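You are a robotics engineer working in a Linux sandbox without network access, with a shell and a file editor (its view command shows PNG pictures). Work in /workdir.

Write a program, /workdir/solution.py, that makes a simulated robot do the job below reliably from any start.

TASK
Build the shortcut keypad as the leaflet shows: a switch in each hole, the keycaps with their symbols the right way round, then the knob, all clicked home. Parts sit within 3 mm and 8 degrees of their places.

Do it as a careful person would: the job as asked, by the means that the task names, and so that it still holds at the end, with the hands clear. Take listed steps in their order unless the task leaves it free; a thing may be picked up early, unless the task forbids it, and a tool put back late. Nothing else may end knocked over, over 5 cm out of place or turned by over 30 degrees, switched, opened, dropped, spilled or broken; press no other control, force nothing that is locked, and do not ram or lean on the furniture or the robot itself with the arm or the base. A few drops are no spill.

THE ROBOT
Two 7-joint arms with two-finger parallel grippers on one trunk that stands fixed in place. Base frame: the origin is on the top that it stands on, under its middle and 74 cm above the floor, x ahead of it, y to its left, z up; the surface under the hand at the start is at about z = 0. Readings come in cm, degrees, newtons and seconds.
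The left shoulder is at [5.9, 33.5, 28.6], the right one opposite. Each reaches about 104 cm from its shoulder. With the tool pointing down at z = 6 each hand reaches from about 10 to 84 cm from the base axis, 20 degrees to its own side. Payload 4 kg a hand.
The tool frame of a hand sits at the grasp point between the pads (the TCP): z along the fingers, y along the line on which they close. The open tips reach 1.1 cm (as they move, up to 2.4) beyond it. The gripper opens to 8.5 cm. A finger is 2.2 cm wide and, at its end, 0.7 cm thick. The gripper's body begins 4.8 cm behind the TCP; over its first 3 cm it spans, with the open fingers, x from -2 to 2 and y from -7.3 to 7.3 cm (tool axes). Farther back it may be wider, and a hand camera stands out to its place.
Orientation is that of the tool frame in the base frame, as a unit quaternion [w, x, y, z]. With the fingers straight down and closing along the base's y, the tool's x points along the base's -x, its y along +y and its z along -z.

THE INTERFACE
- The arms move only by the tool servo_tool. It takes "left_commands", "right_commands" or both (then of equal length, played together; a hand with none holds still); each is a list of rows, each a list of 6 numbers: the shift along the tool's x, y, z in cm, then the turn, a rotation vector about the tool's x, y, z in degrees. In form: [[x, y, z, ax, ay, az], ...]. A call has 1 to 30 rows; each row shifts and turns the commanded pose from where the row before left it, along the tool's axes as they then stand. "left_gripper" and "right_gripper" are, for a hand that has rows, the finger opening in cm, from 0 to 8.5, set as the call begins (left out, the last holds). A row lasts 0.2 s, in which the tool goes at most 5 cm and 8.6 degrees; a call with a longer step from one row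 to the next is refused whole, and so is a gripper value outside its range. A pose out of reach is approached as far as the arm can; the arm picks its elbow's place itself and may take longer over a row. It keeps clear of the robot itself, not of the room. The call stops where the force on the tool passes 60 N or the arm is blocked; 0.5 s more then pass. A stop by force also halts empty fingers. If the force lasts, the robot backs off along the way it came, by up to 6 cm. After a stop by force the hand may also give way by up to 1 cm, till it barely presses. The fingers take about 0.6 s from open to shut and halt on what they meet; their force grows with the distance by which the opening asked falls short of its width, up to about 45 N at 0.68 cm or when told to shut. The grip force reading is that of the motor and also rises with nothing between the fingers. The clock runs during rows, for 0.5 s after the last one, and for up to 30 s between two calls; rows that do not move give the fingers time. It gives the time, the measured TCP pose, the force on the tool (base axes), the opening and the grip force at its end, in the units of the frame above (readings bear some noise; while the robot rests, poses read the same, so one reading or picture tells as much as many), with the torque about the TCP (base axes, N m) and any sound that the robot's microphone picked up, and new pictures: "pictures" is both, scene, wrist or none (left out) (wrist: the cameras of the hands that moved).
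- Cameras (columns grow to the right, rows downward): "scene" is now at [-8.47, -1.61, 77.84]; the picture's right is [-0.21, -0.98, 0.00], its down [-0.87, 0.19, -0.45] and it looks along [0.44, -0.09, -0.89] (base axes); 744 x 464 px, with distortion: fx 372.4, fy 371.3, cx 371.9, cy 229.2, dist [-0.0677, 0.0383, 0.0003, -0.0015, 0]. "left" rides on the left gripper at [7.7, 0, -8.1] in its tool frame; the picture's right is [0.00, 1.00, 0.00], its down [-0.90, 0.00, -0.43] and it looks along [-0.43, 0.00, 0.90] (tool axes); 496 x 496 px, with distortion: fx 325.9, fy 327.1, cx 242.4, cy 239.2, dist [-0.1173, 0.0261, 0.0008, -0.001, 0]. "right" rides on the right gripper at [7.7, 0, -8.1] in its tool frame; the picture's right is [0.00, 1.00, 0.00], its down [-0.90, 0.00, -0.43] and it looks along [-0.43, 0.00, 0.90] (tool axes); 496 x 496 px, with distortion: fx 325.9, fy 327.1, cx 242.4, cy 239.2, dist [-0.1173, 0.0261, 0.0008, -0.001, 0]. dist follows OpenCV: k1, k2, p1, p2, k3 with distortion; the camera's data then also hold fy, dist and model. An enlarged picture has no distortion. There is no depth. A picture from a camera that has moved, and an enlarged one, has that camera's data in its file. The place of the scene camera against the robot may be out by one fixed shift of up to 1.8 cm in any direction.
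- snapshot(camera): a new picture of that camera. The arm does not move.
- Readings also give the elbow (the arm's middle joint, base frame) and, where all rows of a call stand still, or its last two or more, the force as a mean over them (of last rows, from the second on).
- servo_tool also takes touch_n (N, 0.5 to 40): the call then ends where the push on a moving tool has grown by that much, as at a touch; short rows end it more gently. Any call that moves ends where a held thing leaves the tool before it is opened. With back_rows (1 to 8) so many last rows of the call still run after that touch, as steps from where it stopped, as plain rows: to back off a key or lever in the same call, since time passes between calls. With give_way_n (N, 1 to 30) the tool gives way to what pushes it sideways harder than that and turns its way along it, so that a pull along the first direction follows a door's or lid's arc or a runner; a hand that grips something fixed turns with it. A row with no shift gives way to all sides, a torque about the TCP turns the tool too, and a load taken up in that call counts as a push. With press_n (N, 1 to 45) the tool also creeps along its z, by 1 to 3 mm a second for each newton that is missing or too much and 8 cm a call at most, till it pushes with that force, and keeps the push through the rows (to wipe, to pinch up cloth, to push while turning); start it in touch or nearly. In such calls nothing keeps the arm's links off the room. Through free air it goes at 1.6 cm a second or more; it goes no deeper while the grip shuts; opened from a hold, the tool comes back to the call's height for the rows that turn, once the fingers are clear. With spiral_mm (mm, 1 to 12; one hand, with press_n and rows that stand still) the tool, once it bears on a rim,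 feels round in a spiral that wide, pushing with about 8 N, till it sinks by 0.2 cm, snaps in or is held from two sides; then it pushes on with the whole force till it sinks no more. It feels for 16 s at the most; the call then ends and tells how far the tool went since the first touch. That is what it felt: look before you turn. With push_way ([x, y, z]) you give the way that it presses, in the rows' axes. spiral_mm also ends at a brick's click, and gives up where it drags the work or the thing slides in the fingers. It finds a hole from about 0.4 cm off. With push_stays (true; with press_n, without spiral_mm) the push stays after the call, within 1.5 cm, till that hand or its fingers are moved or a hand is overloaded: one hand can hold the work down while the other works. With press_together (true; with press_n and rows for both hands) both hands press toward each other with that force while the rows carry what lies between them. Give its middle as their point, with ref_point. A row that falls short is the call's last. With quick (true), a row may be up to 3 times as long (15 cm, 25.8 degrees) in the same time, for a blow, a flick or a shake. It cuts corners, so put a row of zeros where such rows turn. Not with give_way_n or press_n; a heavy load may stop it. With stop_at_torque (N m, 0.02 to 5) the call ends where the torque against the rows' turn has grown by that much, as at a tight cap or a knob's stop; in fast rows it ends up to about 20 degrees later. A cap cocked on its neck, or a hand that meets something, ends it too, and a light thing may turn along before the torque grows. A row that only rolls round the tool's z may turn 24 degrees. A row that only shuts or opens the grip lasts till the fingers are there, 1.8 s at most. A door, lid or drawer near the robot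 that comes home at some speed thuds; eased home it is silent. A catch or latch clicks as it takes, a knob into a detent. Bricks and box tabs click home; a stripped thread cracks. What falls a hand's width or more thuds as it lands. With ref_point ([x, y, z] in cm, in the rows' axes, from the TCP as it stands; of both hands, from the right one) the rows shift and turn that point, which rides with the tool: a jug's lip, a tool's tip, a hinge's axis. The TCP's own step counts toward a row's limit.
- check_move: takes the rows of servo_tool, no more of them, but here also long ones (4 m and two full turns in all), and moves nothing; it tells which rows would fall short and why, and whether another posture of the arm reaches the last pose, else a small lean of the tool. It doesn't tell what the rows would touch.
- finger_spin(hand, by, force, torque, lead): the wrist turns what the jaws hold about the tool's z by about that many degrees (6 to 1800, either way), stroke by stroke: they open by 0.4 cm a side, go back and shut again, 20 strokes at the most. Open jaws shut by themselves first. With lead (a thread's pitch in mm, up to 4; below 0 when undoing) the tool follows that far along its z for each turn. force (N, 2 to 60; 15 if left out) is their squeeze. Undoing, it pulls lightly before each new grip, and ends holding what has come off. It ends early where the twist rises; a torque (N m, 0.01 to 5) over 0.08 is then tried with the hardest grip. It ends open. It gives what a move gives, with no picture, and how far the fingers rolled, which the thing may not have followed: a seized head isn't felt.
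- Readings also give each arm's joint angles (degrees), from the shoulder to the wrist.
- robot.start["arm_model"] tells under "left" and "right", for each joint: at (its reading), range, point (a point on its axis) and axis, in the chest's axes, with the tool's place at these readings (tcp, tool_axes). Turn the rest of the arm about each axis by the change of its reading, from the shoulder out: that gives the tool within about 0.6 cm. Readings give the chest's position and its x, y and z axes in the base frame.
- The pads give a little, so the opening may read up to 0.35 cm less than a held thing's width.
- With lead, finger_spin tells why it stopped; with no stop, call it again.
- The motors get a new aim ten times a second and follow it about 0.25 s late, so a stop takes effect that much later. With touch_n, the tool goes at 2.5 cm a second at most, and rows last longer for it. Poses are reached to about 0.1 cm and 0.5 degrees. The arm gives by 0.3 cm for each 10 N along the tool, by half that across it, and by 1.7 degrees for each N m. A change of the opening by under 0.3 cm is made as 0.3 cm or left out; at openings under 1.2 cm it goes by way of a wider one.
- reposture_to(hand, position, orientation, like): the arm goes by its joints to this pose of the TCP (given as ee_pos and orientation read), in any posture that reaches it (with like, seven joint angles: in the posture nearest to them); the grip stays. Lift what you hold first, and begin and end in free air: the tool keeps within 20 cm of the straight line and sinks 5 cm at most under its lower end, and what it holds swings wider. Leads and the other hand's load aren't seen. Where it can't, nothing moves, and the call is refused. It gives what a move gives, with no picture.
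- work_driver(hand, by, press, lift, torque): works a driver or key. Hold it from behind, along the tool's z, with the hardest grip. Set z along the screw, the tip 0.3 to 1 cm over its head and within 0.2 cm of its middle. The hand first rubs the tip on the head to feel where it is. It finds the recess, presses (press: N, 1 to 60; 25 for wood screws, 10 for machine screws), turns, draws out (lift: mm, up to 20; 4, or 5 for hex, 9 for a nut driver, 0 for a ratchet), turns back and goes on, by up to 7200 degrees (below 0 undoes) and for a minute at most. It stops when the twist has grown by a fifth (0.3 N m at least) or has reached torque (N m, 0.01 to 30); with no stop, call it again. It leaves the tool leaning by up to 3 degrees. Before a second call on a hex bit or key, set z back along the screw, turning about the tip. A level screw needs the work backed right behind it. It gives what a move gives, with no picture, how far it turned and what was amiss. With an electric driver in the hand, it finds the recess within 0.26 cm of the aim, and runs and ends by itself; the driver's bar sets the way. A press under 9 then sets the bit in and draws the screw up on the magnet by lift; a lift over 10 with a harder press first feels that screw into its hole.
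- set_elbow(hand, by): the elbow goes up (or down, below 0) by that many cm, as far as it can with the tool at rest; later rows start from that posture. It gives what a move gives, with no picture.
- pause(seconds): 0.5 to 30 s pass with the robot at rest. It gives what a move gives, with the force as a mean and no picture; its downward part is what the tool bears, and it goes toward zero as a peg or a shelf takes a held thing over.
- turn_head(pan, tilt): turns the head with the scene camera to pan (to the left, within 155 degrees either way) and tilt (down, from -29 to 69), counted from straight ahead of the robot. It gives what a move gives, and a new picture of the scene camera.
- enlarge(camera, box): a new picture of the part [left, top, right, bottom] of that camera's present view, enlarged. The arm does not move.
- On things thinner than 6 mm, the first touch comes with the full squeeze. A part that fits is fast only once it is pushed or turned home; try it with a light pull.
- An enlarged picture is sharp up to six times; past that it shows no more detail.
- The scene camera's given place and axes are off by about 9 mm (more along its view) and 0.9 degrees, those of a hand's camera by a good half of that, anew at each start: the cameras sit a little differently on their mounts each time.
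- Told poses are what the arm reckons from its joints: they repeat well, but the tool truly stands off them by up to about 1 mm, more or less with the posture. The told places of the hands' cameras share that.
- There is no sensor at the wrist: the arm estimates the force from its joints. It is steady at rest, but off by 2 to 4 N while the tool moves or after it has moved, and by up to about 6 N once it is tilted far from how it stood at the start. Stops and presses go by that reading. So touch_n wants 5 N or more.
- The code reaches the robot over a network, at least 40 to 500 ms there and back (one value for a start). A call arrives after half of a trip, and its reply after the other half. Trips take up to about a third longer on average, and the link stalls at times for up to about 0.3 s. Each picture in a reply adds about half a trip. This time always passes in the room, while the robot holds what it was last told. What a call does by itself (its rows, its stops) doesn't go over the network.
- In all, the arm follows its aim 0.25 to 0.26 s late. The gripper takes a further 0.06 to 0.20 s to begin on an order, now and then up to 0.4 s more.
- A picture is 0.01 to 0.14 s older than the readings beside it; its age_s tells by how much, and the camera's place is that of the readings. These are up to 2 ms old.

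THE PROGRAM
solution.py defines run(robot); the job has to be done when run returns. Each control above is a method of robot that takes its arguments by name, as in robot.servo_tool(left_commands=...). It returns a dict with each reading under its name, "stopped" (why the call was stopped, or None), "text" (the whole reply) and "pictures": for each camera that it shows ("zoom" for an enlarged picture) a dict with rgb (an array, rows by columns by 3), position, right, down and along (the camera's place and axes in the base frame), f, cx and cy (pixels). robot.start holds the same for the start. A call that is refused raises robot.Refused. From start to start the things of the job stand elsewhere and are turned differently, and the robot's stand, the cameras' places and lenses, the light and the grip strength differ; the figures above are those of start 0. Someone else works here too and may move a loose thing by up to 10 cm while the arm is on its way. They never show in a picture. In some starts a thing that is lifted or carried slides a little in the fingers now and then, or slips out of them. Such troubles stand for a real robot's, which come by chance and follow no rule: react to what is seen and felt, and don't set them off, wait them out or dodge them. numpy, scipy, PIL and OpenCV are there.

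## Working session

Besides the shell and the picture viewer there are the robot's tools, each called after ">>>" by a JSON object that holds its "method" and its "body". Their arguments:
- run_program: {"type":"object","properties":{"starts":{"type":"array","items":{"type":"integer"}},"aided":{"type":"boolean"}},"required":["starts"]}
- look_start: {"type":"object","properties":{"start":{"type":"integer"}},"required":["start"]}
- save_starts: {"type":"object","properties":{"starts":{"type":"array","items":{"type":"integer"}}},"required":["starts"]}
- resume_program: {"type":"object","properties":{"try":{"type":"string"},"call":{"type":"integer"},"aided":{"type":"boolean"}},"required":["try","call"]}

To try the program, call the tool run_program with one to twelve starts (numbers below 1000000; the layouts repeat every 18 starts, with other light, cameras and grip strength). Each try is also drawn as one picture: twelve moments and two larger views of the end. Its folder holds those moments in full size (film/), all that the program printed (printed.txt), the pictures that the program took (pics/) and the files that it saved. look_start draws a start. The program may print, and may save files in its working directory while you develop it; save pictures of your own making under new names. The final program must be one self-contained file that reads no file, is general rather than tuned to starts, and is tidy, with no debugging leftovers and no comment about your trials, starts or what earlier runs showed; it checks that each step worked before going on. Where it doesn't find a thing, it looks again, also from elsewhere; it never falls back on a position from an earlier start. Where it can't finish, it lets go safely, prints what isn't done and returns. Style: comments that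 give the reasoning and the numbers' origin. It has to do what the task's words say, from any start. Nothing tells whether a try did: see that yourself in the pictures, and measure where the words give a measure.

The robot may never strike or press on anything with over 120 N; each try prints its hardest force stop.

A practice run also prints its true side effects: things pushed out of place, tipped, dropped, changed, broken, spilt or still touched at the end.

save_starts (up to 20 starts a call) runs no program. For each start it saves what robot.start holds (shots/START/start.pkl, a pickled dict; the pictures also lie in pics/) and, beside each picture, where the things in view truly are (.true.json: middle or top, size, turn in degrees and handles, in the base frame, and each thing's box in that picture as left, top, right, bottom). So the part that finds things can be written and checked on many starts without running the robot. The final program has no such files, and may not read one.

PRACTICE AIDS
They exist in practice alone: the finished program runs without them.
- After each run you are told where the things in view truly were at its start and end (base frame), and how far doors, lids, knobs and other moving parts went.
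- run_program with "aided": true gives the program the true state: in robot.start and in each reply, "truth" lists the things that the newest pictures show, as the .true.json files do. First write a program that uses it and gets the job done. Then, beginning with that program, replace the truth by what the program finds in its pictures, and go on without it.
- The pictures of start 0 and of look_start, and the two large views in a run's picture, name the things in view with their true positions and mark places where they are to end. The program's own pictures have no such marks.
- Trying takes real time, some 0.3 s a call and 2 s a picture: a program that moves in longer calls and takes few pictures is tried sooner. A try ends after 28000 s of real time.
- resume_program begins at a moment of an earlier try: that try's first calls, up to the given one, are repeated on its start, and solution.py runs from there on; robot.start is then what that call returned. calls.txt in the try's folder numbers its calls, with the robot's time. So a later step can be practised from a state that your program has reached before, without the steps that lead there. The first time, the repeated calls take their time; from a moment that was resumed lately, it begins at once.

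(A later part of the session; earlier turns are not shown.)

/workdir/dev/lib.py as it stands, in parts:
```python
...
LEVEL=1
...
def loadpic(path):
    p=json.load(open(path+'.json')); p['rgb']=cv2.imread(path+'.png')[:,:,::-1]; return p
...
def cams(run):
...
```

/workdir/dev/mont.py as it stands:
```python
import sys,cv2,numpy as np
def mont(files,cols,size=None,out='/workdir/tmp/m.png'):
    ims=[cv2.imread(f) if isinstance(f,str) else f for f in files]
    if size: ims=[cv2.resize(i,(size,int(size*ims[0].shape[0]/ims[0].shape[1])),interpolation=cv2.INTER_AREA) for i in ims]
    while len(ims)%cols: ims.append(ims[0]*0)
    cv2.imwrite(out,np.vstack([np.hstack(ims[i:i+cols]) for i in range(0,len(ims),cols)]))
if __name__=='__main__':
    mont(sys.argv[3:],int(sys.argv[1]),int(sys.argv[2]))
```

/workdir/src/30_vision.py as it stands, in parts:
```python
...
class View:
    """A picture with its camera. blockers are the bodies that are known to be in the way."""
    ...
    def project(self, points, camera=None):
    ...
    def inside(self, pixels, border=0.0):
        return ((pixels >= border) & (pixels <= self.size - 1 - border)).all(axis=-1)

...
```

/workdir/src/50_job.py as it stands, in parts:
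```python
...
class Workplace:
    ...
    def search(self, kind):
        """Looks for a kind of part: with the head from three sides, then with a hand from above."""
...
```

>>> {"method": "run_program", "body": {"starts": [2,9,11,15], "aided": true}}

```text
start 2: the program ran to its end; ended at 3258 s after 2068 calls; force stops 0; side effects: none; picture: runs/024_start2/film.png
truly, at the start (base frame, cm): shortcut keypad middle [50.1, -8.1, 1.5], turned 6.0 degrees; key mechanism middle [32.8, -7.4, 0.8], turned 4.0 degrees; key mechanism middle [39.1, -13.8, 0.8], turned 157.0 degrees; key mechanism middle [20.8, -16.3, 0.8], turned -81.0 degrees; key mechanism middle [47.4, 3.9, 0.8], turned 176.0 degrees; key mechanism middle [42.9, 7.3, 0.8], turned -92.0 degrees; key mechanism middle [28.3, -10.8, 0.8], turned -165.0 degrees; key mechanism middle [54.7, 0.8, 0.8], turned -40.0 degrees; key mechanism middle [29.5, -0.7, 0.8], turned -142.0 degrees; key mechanism middle [27.9, -5.3, 0.8], turned 87.0 degrees; red keycap middle [63.3, 3.0, 0.6], turned -59.0 degrees; green keycap middle [76.6, -16.4, 0.6], turned 167.0 degrees; yellow keycap middle [68.5, -0.9, 0.6], turned -17.0 degrees; black keycap middle [50.3, -29.0, 0.6], turned 151.0 degrees; blue keycap middle [61.6, -18.5, 0.6], turned -51.0 degrees; white keycap middle [75.3, -9.1, 0.6], turned -64.0 degrees
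truly, at the end (base frame, cm): shortcut keypad middle [49.0, -7.1, 1.5], turned 5.0 degrees; key mechanism middle [44.1, -5.8, 1.9], turned 5.0 degrees; key mechanism middle [46.7, -9.0, 1.9], turned -85.0 degrees; key mechanism middle [46.5, -5.6, 1.9], turned -175.0 degrees; key mechanism middle [44.3, -9.2, 1.9], turned -85.0 degrees; key mechanism middle [51.5, -8.6, 1.9], turned -85.0 degrees; key mechanism middle [49.1, -8.8, 1.9], turned 95.0 degrees; key mechanism middle [53.6, -5.0, 1.9], turned -175.0 degrees; key mechanism middle [51.2, -5.2, 1.9], turned 95.0 degrees; red keycap middle [44.1, -5.8, 2.9], turned 95.0 degrees; green keycap middle [46.5, -5.6, 2.9], turned 5.0 degrees; yellow keycap middle [48.8, -5.4, 2.9], turned -175.0 degrees; black keycap middle [51.2, -5.2, 2.9], turned -176.0 degrees; blue keycap middle [53.6, -5.0, 2.9], turned 5.0 degrees; white keycap middle [44.3, -9.2, 2.9], turned 5.0 degrees; orange keycap middle [46.7, -9.0, 2.9], turned -175.0 degrees

start 9: the program ran to its end; ended at 3080 s after 3576 calls; force stops 0; side effects: none; picture: runs/024_start9/film.png
truly, at the start (base frame, cm): shortcut keypad middle [21.6, -4.3, 1.5], turned -47.0 degrees; key mechanism middle [35.0, -6.3, 0.8], turned 102.0 degrees; key mechanism middle [42.3, 3.2, 0.8], turned 157.0 degrees; key mechanism middle [36.6, -10.0, 0.8], turned -172.0 degrees; key mechanism middle [21.9, 25.4, 0.8], turned -48.0 degrees; key mechanism middle [36.3, 10.8, 0.8], turned -74.0 degrees; key mechanism middle [8.7, 6.1, 0.8], turned 172.0 degrees; key mechanism middle [33.0, 4.0, 0.8], turned 96.0 degrees; key mechanism middle [38.0, 0.0, 0.8], turned -142.0 degrees; key mechanism middle [23.5, 11.1, 0.8], turned 165.0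 degrees; red keycap middle [17.4, -26.8, 0.6], turned 49.0 degrees; green keycap middle [30.4, -30.5, 0.6], turned 60.0 degrees; yellow keycap middle [41.4, -14.7, 0.6], turned -173.0 degrees; black keycap middle [17.1, -20.4, 0.6], turned -29.0 degrees; blue keycap middle [15.8, -15.5, 0.6], turned -97.0 degrees; white keycap middle [45.4, -28.1, 0.6], turned -37.0 degrees
truly, at the end (base frame, cm): shortcut keypad middle [21.6, -4.3, 1.5], turned -47.0 degrees; key mechanism middle [5.6, -1.0, 0.8], turned 103.0 degrees; key mechanism middle [26.1, -6.6, 1.9], turned -137.0 degrees; key mechanism middle [24.5, -4.8, 1.9], turned -137.0 degrees; key mechanism middle [18.7, -3.7, 1.9], turned 43.0 degrees; key mechanism middle [21.2, -1.3, 1.9], turned -47.0 degrees; key mechanism middle [17.1, -1.9, 1.9], turned 133.0 degrees; key mechanism middle [22.8, -3.1, 1.9], turned 133.0 degrees; key mechanism middle [19.6, 0.4, 1.9], turned -137.0 degrees; key mechanism middle [20.4, -5.4, 1.9], turned 133.0 degrees; red keycap middle [17.4, -26.8, 0.6], turned 49.0 degrees; green keycap middle [30.4, -30.5, 0.6], turned 60.0 degrees; yellow keycap middle [41.4, -14.7, 0.6], turned -173.0 degrees; black keycap middle [17.1, -20.4, 0.6], turned -29.0 degrees; blue keycap middle [15.8, -15.5, 0.6], turned -97.0 degrees; white keycap middle [45.4, -28.1, 0.6], turned -37.0 degrees
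Stopped because the switch could not be fitted. Not fitted: switch 9, red keycap, green keycap, yellow keycap, black keycap, blue keycap, white keycap, orange keycap, purple keycap, teal keycap, knob.

start 11: the program ran to its end; ended at 3020 s after 2886 calls; force stops 0; side effects: none; picture: runs/024_start11/film.png
truly, at the start (base frame, cm): shortcut keypad middle [20.1, 0.2, 1.5], turned 178.0 degrees; key mechanism middle [15.2, -18.5, 0.8], turned -106.0 degrees; key mechanism middle [3.6, 25.4, 0.8], turned -87.0 degrees; key mechanism middle [29.0, 8.2, 0.8], turned -104.0 degrees; key mechanism middle [26.7, 18.5, 0.8], turned -6.0 degrees; key mechanism middle [21.8, 18.1, 0.8], turned -42.0 degrees; key mechanism middle [14.8, 24.1, 0.8], turned -24.0 degrees; key mechanism middle [42.1, 23.2, 0.8], turned -102.0 degrees; key mechanism middle [38.2, 16.5, 0.8], turned 175.0 degrees; key mechanism middle [28.2, 13.9, 0.8], turned 77.0 degrees; red keycap middle [15.6, -27.4, 0.6], turned -89.0 degrees; green keycap middle [21.9, -23.7, 0.6], turned -7.0 degrees; yellow keycap middle [42.5, -17.7, 0.6], turned -49.0 degrees; black keycap middle [23.9, -9.6, 0.6], turned -82.0 degrees; blue keycap middle [32.2, -11.9, 0.6], turned 15.0 degrees; white keycap middle [45.1, -23.8, 0.6], turned 120.0 degrees
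truly, at the end (base frame, cm): shortcut keypad middle [18.6, -5.6, 1.5], turned 149.0 degrees; key mechanism middle [17.8, -7.0, 1.9], turned -121.0 degrees; key mechanism middle [21.6, -5.3, 1.9], turned 149.0 degrees; key mechanism middle [19.8, -8.3, 1.9], turned -121.0 degrees; key mechanism middle [15.7, -5.8, 1.9], turned -31.0 degrees; key mechanism middle [23.6, -6.6, 1.9], turned -31.0 degrees; key mechanism middle [13.7, -4.6, 1.9], turned -31.0 degrees; key mechanism middle [19.5, -4.1, 1.9], turned 59.0 degrees; key mechanism middle [21.9, -9.5, 1.9], turned 149.0 degrees; key mechanism middle [17.5, -2.9, 1.9], turned -31.0 degrees; red keycap middle [21.9, -9.5, 2.9], turned -121.0 degrees; green keycap middle [19.8, -8.3, 2.9], turned 149.0 degrees; yellow keycap middle [17.8, -7.0, 2.9], turned -31.0 degrees; black keycap middle [15.7, -5.8, 2.9], turned -121.0 degrees; blue keycap middle [13.7, -4.6, 2.9], turned 149.0 degrees; white keycap middle [23.6, -6.6, 2.9], turned 149.0 degrees
Stopped because the teal keycap could not be fitted. Not fitted: teal keycap, knob.

start 15: the program ran to its end; ended at 3901 s after 2580 calls; force stops 0; side effects: none; picture: runs/024_start15/film.png
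truly, at the start (base frame, cm): shortcut keypad middle [50.0, -5.0, 1.5], turned 77.0 degrees; key mechanism middle [19.2, 1.6, 0.8], turned 81.0 degrees; key mechanism middle [26.2, -26.3, 0.8], turned -4.0 degrees; key mechanism middle [32.9, -2.9, 0.8], turned -31.0 degrees; key mechanism middle [41.8, 6.1, 0.8], turned -102.0 degrees; key mechanism middle [19.3, 5.8, 0.8], turned 104.0 degrees; key mechanism middle [30.8, 3.4, 0.8], turned -103.0 degrees; key mechanism middle [40.9, -18.8, 0.8], turned -124.0 degrees; key mechanism middle [22.7, -8.0, 0.8], turned 40.0 degrees; key mechanism middle [41.2, 16.8, 0.8], turned -173.0 degrees; red keycap middle [78.8, 3.0, 0.6], turned 77.0 degrees; green keycap middle [68.2, -18.9, 0.6], turned -39.0 degrees; yellow keycap middle [51.0, 14.0, 0.6], turned -172.0 degrees; black keycap middle [53.3, -18.0, 0.6], turned -20.0 degrees; blue keycap middle [61.9, -4.8, 0.6], turned -26.0 degrees; white keycap middle [66.3, 7.5, 0.6], turned -70.0 degrees
truly, at the end (base frame, cm): shortcut keypad middle [50.0, -4.9, 1.5], turned 77.0 degrees; key mechanism middle [52.2, -3.0, 1.9], turned 77.0 degrees; key mechanism middle [51.7, -5.3, 1.9], turned 166.0 degrees; key mechanism middle [47.2, -9.2, 1.9], turned -103.0 degrees; key mechanism middle [50.5, -10.0, 1.9], turned 167.0 degrees; red keycap middle [47.2, -9.2, 2.9], turned 77.0 degrees; green keycap middle [47.8, -6.9, 2.9], turned 76.0 degrees; yellow keycap middle [48.3, -4.5, 2.9], turned -104.0 degrees; black keycap middle [48.9, -2.2, 2.9], turned 167.0 degrees; blue keycap middle [49.5, 0.1, 2.9], turned 76.0 degrees; white keycap middle [50.5, -10.0, 2.9], turned -103.0 degrees; orange keycap middle [51.1, -7.7, 2.9], turned 77.0 degrees; purple keycap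 middle [49.8, -5.3, 2.5], turned -7.0 degrees; teal keycap middle [58.0, 4.5, 0.6], turned 8.0 degrees; volume knob middle [56.0, 14.0, 0.9], turned -135.0 degrees; keypad leaflet middle [51.2, 30.7, 13.3], turned -3.0 degrees
Stopped because the purple keycap could not be fitted. Not fitted: purple keycap, teal keycap, knob.
```

```bash
cd /workdir; python dev/story.py runs/024* | cut -c1-520
```

```text
## runs/024_start11  3694  END cpu 354.994172282
[0 switch] home !fingers did not get switch! home
[2 switch] home DROP(-0.5,3.1) stray(z2.54 s0.91) pinch1.58/101 home
[4 switch] home DROP(1.2,3.1) home
[6 switch] aside home DROP(-4.8,2.6) stray(z0.92 s0.91) pinch1.59/102 pinch1.57/101 aside/102 home
[7 switch] survey home DROP(-4.7,1.2) stray(z2.82 s0.82) pinch1.58/115 aside/100 !left arm was stopped: stopped in row 13 (l! home
[8 switch] survey aside/100 home DROP(-2.7,-2.4) stray(z0.99 s0.92) pinch1.57/102 aside/102 home
[9 red] aside home DROP(5.1,-1.4) pinch1.45/95 aside/95 home
[10 green] home DROP(3.,-1.1) stray(z3.00 s0.63) pinch2.11/153 aside/179 aside/169 home
[11 yellow] home DROP(-6.9,0.4) home
[12 black] home DROP(4.,3.1) stray(z1.63 s0.9) pinch1.84 home
[13 blue] home DROP(1.4,4.1) pinch1.47/95 aside/-96 home
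[14 white] home DROP(4.7,-2.4) stray(z1.13 s0.9) pinch1.57/177 aside/172 home
[15 orange] home DROP(4.,1.7) pinch2.15/95 pinch1.44/96 aside/96 home
[16 purple] home DROP(5.6,2.4) stray(z0.94 s0.86) pinch1.60/94 aside/95 home
[17 teal] home !part has slipped out of left hand! aside/95 !part has slipped out of left hand! stray(z1.25 s0.79) pinch1.93/174 aside/101 pinch1.60/95 pinch1.47/95 pinch1.48/95 pinch1.47/95 pinch1.48/95 pinch1.47/95 pinch1.48/95 pinch1.48/95 pinch1.47/95 !part has slipped out of left hand! aside/179 aside/95 home DROP(-3.9,-4.7) <keypad found (20.04> aside/-179
## runs/024_start15  4373  END cpu 600.60224335
[2 switch] home DROP(-3.7,2.3) stray(z1.09 s0.89) pinch1.60/101 home
[4 switch] home DROP(-6.8,3.6) home
[6 switch] home DROP(-1.6,-3.9) home
[7 switch] pinch1.58/99 aside/100 home DROP(1.6,-0.7) stray(z2.67 s0.81) pinch1.58/104 aside/99 home
[8 switch] aside/102 home DROP(-4.7,2.1) stray(z1.07 s0.92) pinch1.59/102 aside/101 home spiral-0.01
[9 red] aside home DROP(0.9,3.3) home
[10 green] home DROP(5.6,1.7) aside/-97 home
[11 yellow] home DROP(3.7,4.9) aside/178 !fingers did not get yellow keycap! aside/94 home
[12 black] home DROP(1.4,-4.2) stray(z0.28 s0.9) pinch1.88 home
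[13 blue] home DROP(1.5,-1.) stray(z2.17 s0.8) pinch1.95 home
[14 white] home DROP(-3.6,5.) aside/-179 aside/95 home
[15 orange] home DROP(5.7,1.2) aside/-179 aside/-179 aside/94 home
[16 purple] home DROP(0.6,-0.8) stray(z2.65 s0.78) survey survey survey !purple keycap is not to be found! survey survey survey !purple keycap is not to be found! survey survey survey !purple keycap is not to be found! survey survey survey !purple keycap is not to be found! survey survey survey !purple keycap is not to be found! survey survey survey !purple keycap is not to be found! survey survey survey !purple keycap is not to be found! survey survey survey !purple keycap is not to be found! survey survey survey 
## runs/024_start2  3763  END cpu 356.186041146
[1 switch] home spiral0.02
[2 switch] home DROP(6.6,3.3) stray(z0.05 s0.87) pinch1.74 home
[3 switch] home spiral0.04
[4 switch] home DROP(-2.9,-0.6) stray(z3.18 s0.75) pinch1.69/176 home spiral0.02
[5 switch] home !fingers did not get switch! home spiral0.01
[6 switch] home DROP(1.7,2.4) stray(z0.07 s0.87) pinch1.63 home
[7 switch] aside/99 home DROP(3.6,1.5) stray(z0.95 s0.88) pinch1.59/102 aside/101 home spiral0.07 <keypad found (49.18>
[8 switch] pinch1.59/78 aside/77 home DROP(-1.3,3.8) stray(z0.61 s0.66) pinch1.62/76 survey survey survey !switch is not to be found! stray(z1.42 s0.68) pinch1.61/165 !part has slipped out of left hand! stray(z0.91 s0.82) pinch1.60/101 aside/101 home spiral0.03
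[9 red] home DROP(6.1,4.7) aside/179 aside/95 home
[10 green] aside home DROP(-3.2,-5.) stray(z1.59 s0.82) pinch2.03/-179 aside/175 aside/98 home
[11 yellow] home DROP(0.,-2.8) home
[12 black] home DROP(-2.5,-5.) stray(z0.28 s0.87) pinch2.02 home
[13 blue] home DROP(-4.2,-4.8) aside/170 home
[14 white] aside home DROP(-0.2,-4.9) stray(z0.62 s0.6) pinch1.44/-7 aside/-178 home
[15 orange] home DROP(1.6,-2.4) aside/179 aside/94 home
[16 purple] survey home DROP(6.9,0.) stray(z2.71 s0.77) pinch2.16/175 !part has slipped out of right hand! stray(z2.59 s0.73) pinch1.77/94 !fingers did not get purple keycap! stray(z2.47 s0.83) pinch1.62/90 aside/95 home
[17 teal] home DROP(-6.6,4.4) aside/-180 aside/179 aside/-179 home
[18 knob] home DROP(-6.6,-2.) stray(z1.59 s0.61) pinch2.00 home
## runs/024_start9  4263  END cpu 732.006513166
[2 switch] home DROP(-1.4,-4.7) home
[4 switch] home DROP(-4.7,4.4) stray(z1.00 s0.9) pinch1.60/102 home
[6 switch] home DROP(2.4,-1.6) stray(z0.06 s0.85) pinch1.61 home
[7 switch] aside/99 home DROP(-6.4,1.) aside/99 home
[8 switch] survey home DROP(-7.2,1.7) !there is no way to grip switch and take it! survey survey survey !switch is not to be found! survey survey survey !switch is not to be found! survey survey survey !switch is not to be found! survey survey survey !switch is not to be found! survey survey survey !switch is not to be found! survey survey survey !switch is not to be found! survey survey survey !switch is not to be found! survey survey survey !switch is not to be found! survey survey survey !switch is not to be fou
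```

```bash
cd /workdir && show(){ awk -v s="=== step $2 " -v e="=== step $(($2+1)) " 'index($0,s){p=1} index($0,e){p=0} p' runs/024_start$1/log.txt | grep -v "~" | grep -v -E " seen|keypad fit|bench|elbow|survey" | cut -c1-200; }; show 15 16 | head -24; echo; show 11 17 | grep -v -E "gripped|plans_home" | sed -n 8,26p; ls runs/024_start15/pics/*.png | wc -l; grep -n "STOP.*row 13" runs/024_start11/log.txt | cut -c1-260
```

```text
 2523  === step 16 purple keycap
 2523  plan right purple keycap (55.75 -21.63 0.00 | 5.7 -0.0 -0.0) grip (55.75 -21.63 2.42 | -84.3 180.0 0.0) to (51.64 -5.34 4.68 | -103.5 180.0 0.0) home 10 barred 0
 2528  plan right purple keycap (55.76 -21.62 0.00 | 5.4 0.0 -0.0) grip (55.76 -21.62 2.42 | -84.6 180.0 0.0) to (51.64 -5.34 4.68 | -103.5 180.0 0.0) home 9 barred 0
 2537    gripped (55.79 -21.65 2.42 | -84.7 180.0 0.2) 1.8 20.3 [-1.9, -0.1, 0.4]
 2545  INJECT drop purple keycap [ 0.6 -0.8  0. ] [0.  1.2]
 2547  TROUBLE Trouble('injected')
 2556    home? purple keycap [ 0.04 -0.01  0.1 ] 0.2 (1.0, 0.43, [-0.1])
 2559  STRAY (50.46 -5.35 2.65 | 172.9 92.5 2.7) 0.78
 2565    no plan by plans_to_pinch 0 0
 2577    home? purple keycap [-0.02 -0.02  0.1 ] -2.0 (1.0, 0.5, [-0.05])
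 2588    home? purple keycap [-0.02 -0.01  0.1 ] -0.5 (1.0, 0.33, [0.32])
 2599    home? purple keycap [-0.04 -0.03  0.1 ] 0.3 (1.0, 0.55, [0.27])
 2609    home? purple keycap [ 0.05 -0.06  0.1 ] 0.8 (1.0, 0.56, [0.16])
 2790  TROUBLE Trouble('the purple keycap is not to be found')
 2795    home? purple keycap [-0.01  0.03  0.1 ] 0.8 (1.0, 0.45, [-0.08])
 2804    home? purple keycap [0.02 0.01 0.1 ] -1.1 (1.0, 0.43, [0.32])
 2811    home? purple keycap [-0.03 -0.04  0.1 ] 1.9 (1.0, 0.55, [0.26])
 2820    home? purple keycap [ 0.03 -0.04  0.1 ] 0.3 (1.0, 0.49, [0.17])
 2961     move missed by [ 0.3   0.26  0.08  0.23 -0.12  0.34] [-1.2, -1.2, 0.9]
 2989  TROUBLE Trouble('the purple keycap is not to be found')
 2995    home? purple keycap [-0.04  0.04  0.1 ] 1.7 (1.0, 0.41, [-0.09])
 3004    home? purple keycap [-0.01 -0.01  0.1 ] -0.6 (1.0, 0.46, [0.32])
 3011    home? purple keycap [-0.02 -0.03  0.1 ] 2.0 (1.0, 0.61, [0.28])
 3022    home? purple keycap [ 0.02 -0.05  0.1 ] -0.9 (1.0, 0.56, [0.17])

 2999    home? teal keycap [-0.07 -0.03  0.1 ] -2.4 (1.0, 0.42, [0.22, 0.14, 0.21, 0.12])
 3007    home? teal keycap [-0.02 -0.04  0.1 ] 2.0 (1.0, 0.51, [-0.09, -0.1, -0.11, -0.09])
 3009  plan left teal keycap (43.22 -3.79 0.97 | 57.3 -179.2 83.6) grip (41.63 -2.81 2.50 | 148.2 -130.0 0.0) to (19.99 -10.34 1.97 | 87.5 140.0 0.0) aside 252 barred 0
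 3016  plan left teal keycap (43.27 -3.82 0.97 | 147.6 95.0 -0.1) grip (41.69 -2.82 2.50 | 147.6 -130.0 0.0) to (27.65 9.18 1.95 | 177.5 140.0 0.0) aside 240 barred 0
 3031     STOP stopped in row 13 (left hand): the held thing left the tool; the commanded pose is now the measured one (27.70 9.12 6.29 | 177.2 140.2 -0.1)
 3031  TROUBLE Trouble('the part has slipped out of the left hand')
 3043    home? teal keycap [0.02 0.03 0.1 ] 179.7 (1.0, 0.51, [0.06, 0.08, 0.08, 0.05])
 3047  STRAY (27.26 7.67 1.25 | 86.1 174.3 -1.7) 0.79
 3058  plan left teal keycap (27.26 7.67 1.25 | 86.1 174.3 -1.7) grip (27.27 7.73 2.49 | -90.0 180.0 0.0) to (32.04 9.25 2.60 | -92.5 180.0 0.0) pinch 1.93 1178 barred 0
 3087  plan left teal keycap (32.07 9.21 1.33 | 178.6 -179.4 0.2) grip (32.04 7.97 2.52 | -91.4 -130.0 0.0) to (21.88 15.17 2.14 | 177.5 140.0 0.0) aside 302 barred 0
 3092  plan left teal keycap (32.10 10.49 0.92 | -91.2 101.0 0.2) grip (32.06 8.63 2.41 | -91.2 -130.0 0.0) to (27.67 9.18 2.04 | 177.5 140.0 0.0) aside 301 barred 0
 3132    no plan by plans_aside 80 2
 3136  plan left teal keycap (26.49 9.39 0.98 | 169.0 95.7 -0.5) grip (25.89 9.50 2.66 | 75.0 180.0 0.0) to (20.07 -8.75 2.62 | 87.5 180.0 0.0) pinch 1.53 927 barred 0
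 3141    no plan by plans_aside 0 0
 3143  plan left teal keycap (26.47 9.41 0.96 | 172.8 95.1 0.1) grip (25.86 9.49 2.64 | 90.0 180.0 0.0) to (26.07 9.25 2.62 | 87.5 180.0 0.0) pinch 1.60 961 barred 0
 3177    no plan by plans_aside 80 2
 3181  plan left teal keycap (26.70 9.17 0.96 | 178.0 95.6 0.1) grip (26.08 9.20 2.64 | 90.0 180.0 0.0) to (26.07 9.25 2.61 | 87.5 180.0 0.0) pinch 1.48 887 barred 0
 3186    no plan by plans_aside 0 0
 3189  plan left teal keycap (26.69 9.18 0.96 | 178.5 95.8 -0.0) grip (26.07 9.20 2.64 | 90.0 180.0 0.0) to (26.07 9.25 2.61 | 87.5 180.0 0.0) pinch 1.47 882 barred 0
639
707:  988     STOP stopped in row 13 (left hand): the arm was blocked (upper arm on something outside); the commanded pose is now the measured one (38.01 10.92 6.35 | 85.7 -133.1 -1.6)
1989: 3031     STOP stopped in row 13 (left hand): the held thing left the tool; the commanded pose is now the measured one (27.70 9.12 6.29 | 177.2 140.2 -0.1)
```

```bash
cd /workdir && sed -n 698,709p runs/024_start11/log.txt | cut -c1-220; python - <<'E'
exec(open('dev/lib.py').read()); LEVEL=0
def piclist(run): return [f[:-5] for f in sorted(glob.glob(run+'/pics/*.json'),key=lambda f:int(os.path.basename(f).split('_')[0])) if 'true' not in f and '/000' not in f]
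run='runs/024_start15'; C=cams(run); ims=[]
for f in piclist(run)[::-1]:
    h=f.split('_')[-1]
    if h in('left','right'):
        v=View(loadpic(f),C[h]); p=np.array([49.8,-5.3,2.5])
        if np.linalg.norm(v.eye-p)<24 and v.inside(v.project(p),60):
            c=v.project(p).astype(int); ims.append(cv2.resize(cv2.imread(f+'.png')[c[1]-55:c[1]+55,c[0]-55:c[0]+55],(330,330),interpolation=cv2.INTER_CUBIC)); print(f)
    if len(ims)==3: break
s=[f for f in piclist('runs/024_start9') if 'scene' in f][-3]; v=View(loadpic(s),cams('runs/024_start9')['scene']); c=v.project(np.array([5.6,-1,.8])).astype(int)
ims.append(cv2.resize(cv2.imread(s+'.png')[c[1]-55:c[1]+55,c[0]-55:c[0]+55],(330,330),interpolation=cv2.INTER_CUBIC))
cv2.imwrite('tmp/m.png',np.hstack(ims))
E
```

```text
  972    seen [('bla', [23.9, -9.6], 0.94), ('swi', [17.0, -8.6], 0.91), ('pur', [22.1, -14.2], 0.9)] [(0.82, 0.96, [0.96])]
  972    no plan by plans_home 0 0
  973  plan left switch (17.00 -7.87 0.86 | -87.8 100.2 1.4) grip (17.08 -9.57 2.59 | 92.4 140.0 0.0) to (38.14 11.11 1.82 | 87.3 -130.0 0.0) aside 203 barred 0
  974~   travel left (17.08 -9.57 6.99 | 92.4 140.0 0.0) 1 [47.7, 40.4, -41.6, 105.9, 35.7, 47.6, -19.3]
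  975~    settle [-0.02 -0.04  4.36] [-0.3  0.3 -0.3]
  979~    sink 7 2.47 [0.7, -3.0, -0.1] stopped in row 21 (left hand): the force on the tool changed by as muc
  979    bench -0.03
  982    gripped (17.03 -9.50 2.58 | 92.7 140.3 -0.1) 1.56 20.4 [0.3, -3.8, -1.4]
  983~   travel left (38.14 11.11 6.22 | 87.3 -130.0 0.0) 1 [63.3, 68.6, -39.8, 60.4, 32.4, 102.5, -13.2]
  988     STOP stopped in row 13 (left hand): the arm was blocked (upper arm on something outside); the commanded pose is now the measured one (38.01 10.92 6.35 | 85.7 -133.1 -1.6)
  988  TROUBLE Trouble('the left arm was stopped: stopped in row 13 (left hand): the arm was blocked (upper arm on something outside); the commanded pose is now the measured one')
  990~   travel left (38.15 11.08 6.28 | 85.7 -133.0 0.0) 1 [-44.7, 74.9, -71.6, 127.4, 63.0, 22.2, 35.0]
runs/024_start15/pics/2650_left
runs/024_start15/pics/2646_left
runs/024_start15/pics/2642_left
```

View /workdir/tmp/m.png

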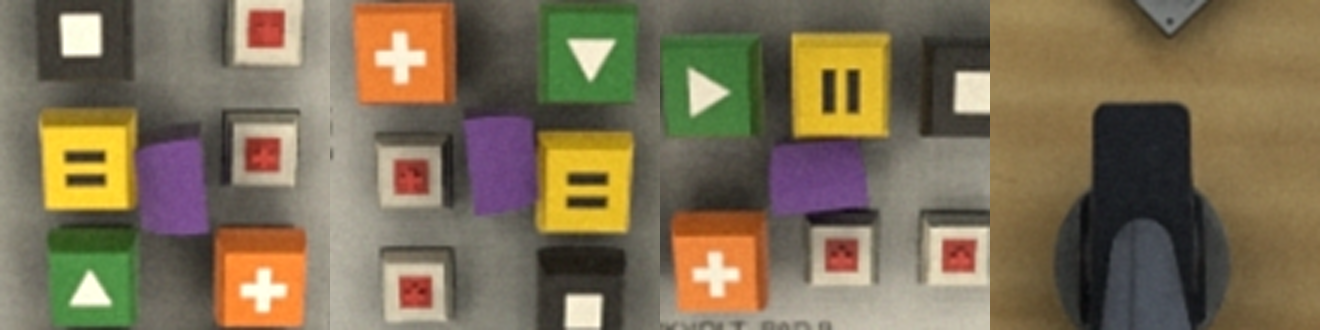

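```bash
cd /workdir && python - <<'E'
import re,glob,numpy as np
big=[];allv=[]
for f in sorted(glob.glob('runs/0[12]*/log.txt')):
    if int(f[5:8])<17: continue
    last='';prev=''
    for l in open(f):
        if 'travel' in l: prev,last=last,l
        if m:=re.search(r' elbow (\S+) (\S+)',l):
            allv.append(float(m[1]))
            if float(m[1])>11: big.append((float(m[1]),float(m[2]),f[5:16],' '.join(prev.split()[2:10]),'->',' '.join(last.split()[2:11])))
print(len(allv),np.percentile(allv,[50,75,90,99]))
for b in sorted(big,reverse=True)[:22]: print(*b)
print(len(big))
E
grep -l "blocked" runs/*/log.txt; grep -h "blocked" runs/*/log.txt | grep STOP | cut -c1-200
```

```text
165 [ 6.1    8.2   11.12  19.188]
25.9 2.2 017_start1/ right (55.08 -4.61 8.91 | 85.1 180.0 0.0) -> right (55.01 -5.58 6.84 | -93.6 -130.0 0.0) 1
19.7 4.6 024_start11 left (38.14 11.11 6.22 | 87.3 -130.0 0.0) -> left (38.15 11.08 6.28 | 85.7 -133.0 0.0) 1
18.9 1.0 024_start11 left (20.15 -9.82 7.08 | 87.9 140.0 0.0) -> left (20.14 -13.01 6.08 | 87.5 -130.0 0.0) 1
17.6 7.5 024_start11 right (32.17 12.16 8.87 | -100.1 180.0 0.0) -> right (31.81 10.94 6.86 | -102.4 -130.0 0.0) 1
17.3 12.3 024_start11 right (32.09 0.39 8.94 | -89.6 180.0 0.0) -> right (32.08 -0.83 6.88 | -90.0 -130.0 0.0) 1
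16.9 1.5 017_start4/ right (19.12 -0.10 7.08 | -147.4 140.0 0.0) -> right (33.31 -19.60 6.25 | -65.0 -130.0 0.0) 1
16.9 1.3 017_start1/ right (30.04 -5.17 6.44 | 177.2 -141.0 0.0) -> right (31.59 -5.25 9.00 | 177.2 180.0 0.0) 1
16.5 16.6 024_start2/ right (37.94 0.90 9.00 | -174.4 180.0 0.0) -> right (37.90 0.92 8.42 | -82.9 180.0 0.0) 1
16.5 15.2 024_start2/ right (37.90 0.92 8.42 | -82.9 180.0 0.0) -> right (37.91 0.94 6.82 | -83.4 180.0 0.0) 1
15.3 15.3 024_start2/ right (75.17 -9.19 7.04 | -153.3 -168.0 0.0) -> right (38.12 0.77 7.04 | -84.6 -168.0 0.0) 1
15.3 1.6 024_start15 right (41.39 1.97 7.00 | -115.6 140.0 0.0) -> right (46.56 -18.73 6.22 | -103.4 -130.0 0.0) 1
15.2 15.2 024_start2/ right (38.12 0.77 7.04 | -84.6 -168.0 0.0) -> right (38.12 1.12 9.00 | -84.7 180.0 0.0) 1
14.9 2.4 017_start8/ left (27.06 -6.93 7.00 | 89.5 140.0 0.0) -> left (30.86 1.87 6.21 | 71.8 -130.0 0.0) 1
12.0 1.6 018_start10 right (61.97 -11.65 7.03 | -91.2 140.0 0.0) -> right (53.12 -20.07 6.08 | -105.8 -130.0 0.0) 1
11.9 11.9 024_start2/ right (35.22 -8.05 8.46 | -89.4 180.0 0.0) -> right (35.23 -9.30 6.94 | -89.6 -130.0 0.0) 1
11.5 1.3 024_start2/ right (41.11 -17.08 8.91 | -92.0 180.0 0.0) -> right (41.15 -18.35 6.89 | -91.4 -130.0 0.0) 1
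11.2 10.5 024_start2/ right (51.15 -22.55 7.07 | -165.0 140.0 0.0) -> right (35.27 -3.81 6.07 | -84.6 -130.0 0.0) 1
17
runs/024_start11/log.txt
  988     STOP stopped in row 13 (left hand): the arm was blocked (upper arm on something outside); the commanded pose is now the measured one (38.01 10.92 6.35 | 85.7 -133.1 -1.6)
```

```bash
cd /workdir && awk '/=== step 16 /{p=1} p' runs/024_start15/log.txt | grep -E "stray\?|home\?" | head -24 | cut -c1-170; cat dev/fake.py
```

```text
 2556    home? purple keycap [ 0.04 -0.01  0.1 ] 0.2 (1.0, 0.43, [-0.1])
 2556~    stray? [51.5 -6.8  3.9] []
 2558~    stray? [49.9 -4.5  2.4] [([49.8, -5.3, 2.6], 93, 0.78, (0.54, 0.89, [0.92]))]
 2558~    stray? [50.   0.5  3.2] []
 2558~    stray? [48.2 -7.2  3.8] []
 2559~    stray? [48.6 -4.3  4.4] []
 2559~    stray? [54.4  1.8  0.8] []
 2577    home? purple keycap [-0.02 -0.02  0.1 ] -2.0 (1.0, 0.5, [-0.05])
 2578~    stray? [57.7  4.1  0.8] []
 2578~    stray? [51.4 -6.9  3.7] []
 2578~    stray? [50.1 -0.3  3.8] []
 2579~    stray? [48.7 -5.7  4. ] []
 2579~    stray? [49.2 -3.5  4.1] []
 2579~    stray? [47.7 -9.4  3.3] []
 2579~    stray? [ 50.9 -10.2   3.4] []
 2588    home? purple keycap [-0.02 -0.01  0.1 ] -0.5 (1.0, 0.33, [0.32])
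 2588~    stray? [57.3  4.3  0.8] []
 2588~    stray? [48.5 -3.   4.3] []
 2588~    stray? [50.6 -7.2  3.7] []
 2588~    stray? [48.8 -1.3  4.2] []
 2588~    stray? [47.8 -5.4  4.2] []
 2588~    stray? [47.  -8.7  2.8] []
 2599    home? purple keycap [-0.04 -0.03  0.1 ] 0.3 (1.0, 0.55, [0.27])
 2600~    stray? [50.8 -7.9  4. ] []
exec(open('dev/lib.py').read())
np.set_printoptions(suppress=True,precision=2,linewidth=200)
class Fake:
    class Refused(Exception): pass
    def __init__(s,st): s.start=pickle.load(open(f'shots/{st%18}/start.pkl','rb'))
    def check_move(s,**k): return dict(text='ok')
def builder(run):
    st=int(run.split('start')[1]); b=Builder(Fake(st)); T=open(run+'/log.txt').read()
    b.keypad=cams(run)['K']; a=np.array(re.findall(r'leaflet \[(.*?)\]',T)[-1].split(),float); b.stand=frame((*a[:2],0),a[2]); b.margin=1.2
    S=eval(re.findall(r'survey (.*)',T)[0]); K={k.name[:3]:k for k in KINDS}
    b.loose=[Part(K[n],frame((*p,0),0),s) for n,p,s,t in S]
    kit = [part.middle[:2] for part in b.loose if part.kind]
    hull = cv2.convexHull(np.float32([*kit, *apply(b.keypad, np.c_[square(8), np.zeros(4)])[:, :2]]))
    b.spots = [spot for spot in plane_grid(frame(b.keypad[:3, 3]), 30, 30, 3)[..., :2].reshape(-1, 2) if cv2.pointPolygonTest(hull, spot.tolist(), False) > 0]
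    return b
```

```bash
cd /workdir && ls runs/024_start15/pics | grep -c true; ls runs/024_start15/pics | sed -n '200,204p'; ls dev tmp/*.py | tr '\n' ' '; grep -c "home?" runs/024*/log.txt; sed -n '400,403p' runs/024_start15/calls.txt | cut -c1-200; cat runs/024_start15/pics/2650_left.json | cut -c1-600
```

```text
0
1514_zoom.png
1515_zoom.json
1515_zoom.png
1516_zoom.json
1516_zoom.png
tmp/c.py tmp/e.py tmp/edit1.py tmp/edit2.py tmp/edit3.py tmp/edit4.py tmp/edit5.py tmp/exp_head.py tmp/h.py tmp/kt.py tmp/kt2.py tmp/p.py tmp/side.py tmp/sol_010.py tmp/t.py tmp/t1.py tmp/t2.py tmp/t3.py tmp/t4.py  dev: base.py brief.py build.py callof.py ed.py fake.py geo1.py geo2.py geo3.py geo4.py geo5.py geo6.py held_set.py inject_drop.py inject_green.py inject_probe.py kset.py lib.py mont.py showlog.sh stats.py story.py survey_test.py t1.py t1a.py t2.py t3.py t4.py t5.py t5b.py t6.py t7.py t8.py runs/024_start11/log.txt:62
runs/024_start15/log.txt:96
runs/024_start2/log.txt:58
runs/024_start9/log.txt:55
400 616.6 s snapshot
401 621.0 s check_move
402 626.5 s servo_tool
403 627.8 s pause
{"position": [50.91, -1.04, 21.84], "right": [0.9716, -0.2366, -0.0027], "down": [-0.2125, -0.8776, 0.4296], "along": [-0.104, -0.4168, -0.903], "f": 325.9, "cx": 242.4, "cy": 239.2, "fy": 327.1, "dist": [-0.1173, 0.0261, 0.0008, -0.001, 0], "model": "radial", "age_s": 0.026}
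```

```bash
cd /workdir && stat -c "%y %n" runs/024_start15/pics/{1514_zoom,2650_left}.png runs/024_start15/log.txt; python - <<'E'
import re,glob,os
run='runs/024_start15'
P=sorted(glob.glob(run+'/pics/*.json'),key=lambda f:int(os.path.basename(f).split('_')[0]))
H=[f for f in P if ('left' in f or 'right' in f) and '/000' not in f]
L=open(run+'/log.txt').read()
print(len(H), len(re.findall('snapshot',open(run+'/calls.txt').read())), L.count('  seen'), L.count('keypad fit'), L.count('find_keypad'), L.count('TROUBLE'))
E
```

```text
1970-01-01 00:00:00.000000000 +0000 runs/024_start15/pics/1514_zoom.png
1970-01-01 00:00:00.000000000 +0000 runs/024_start15/pics/2650_left.png
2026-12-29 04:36:25.338347411 +0000 runs/024_start15/log.txt
336 336 43 112 16 23
```

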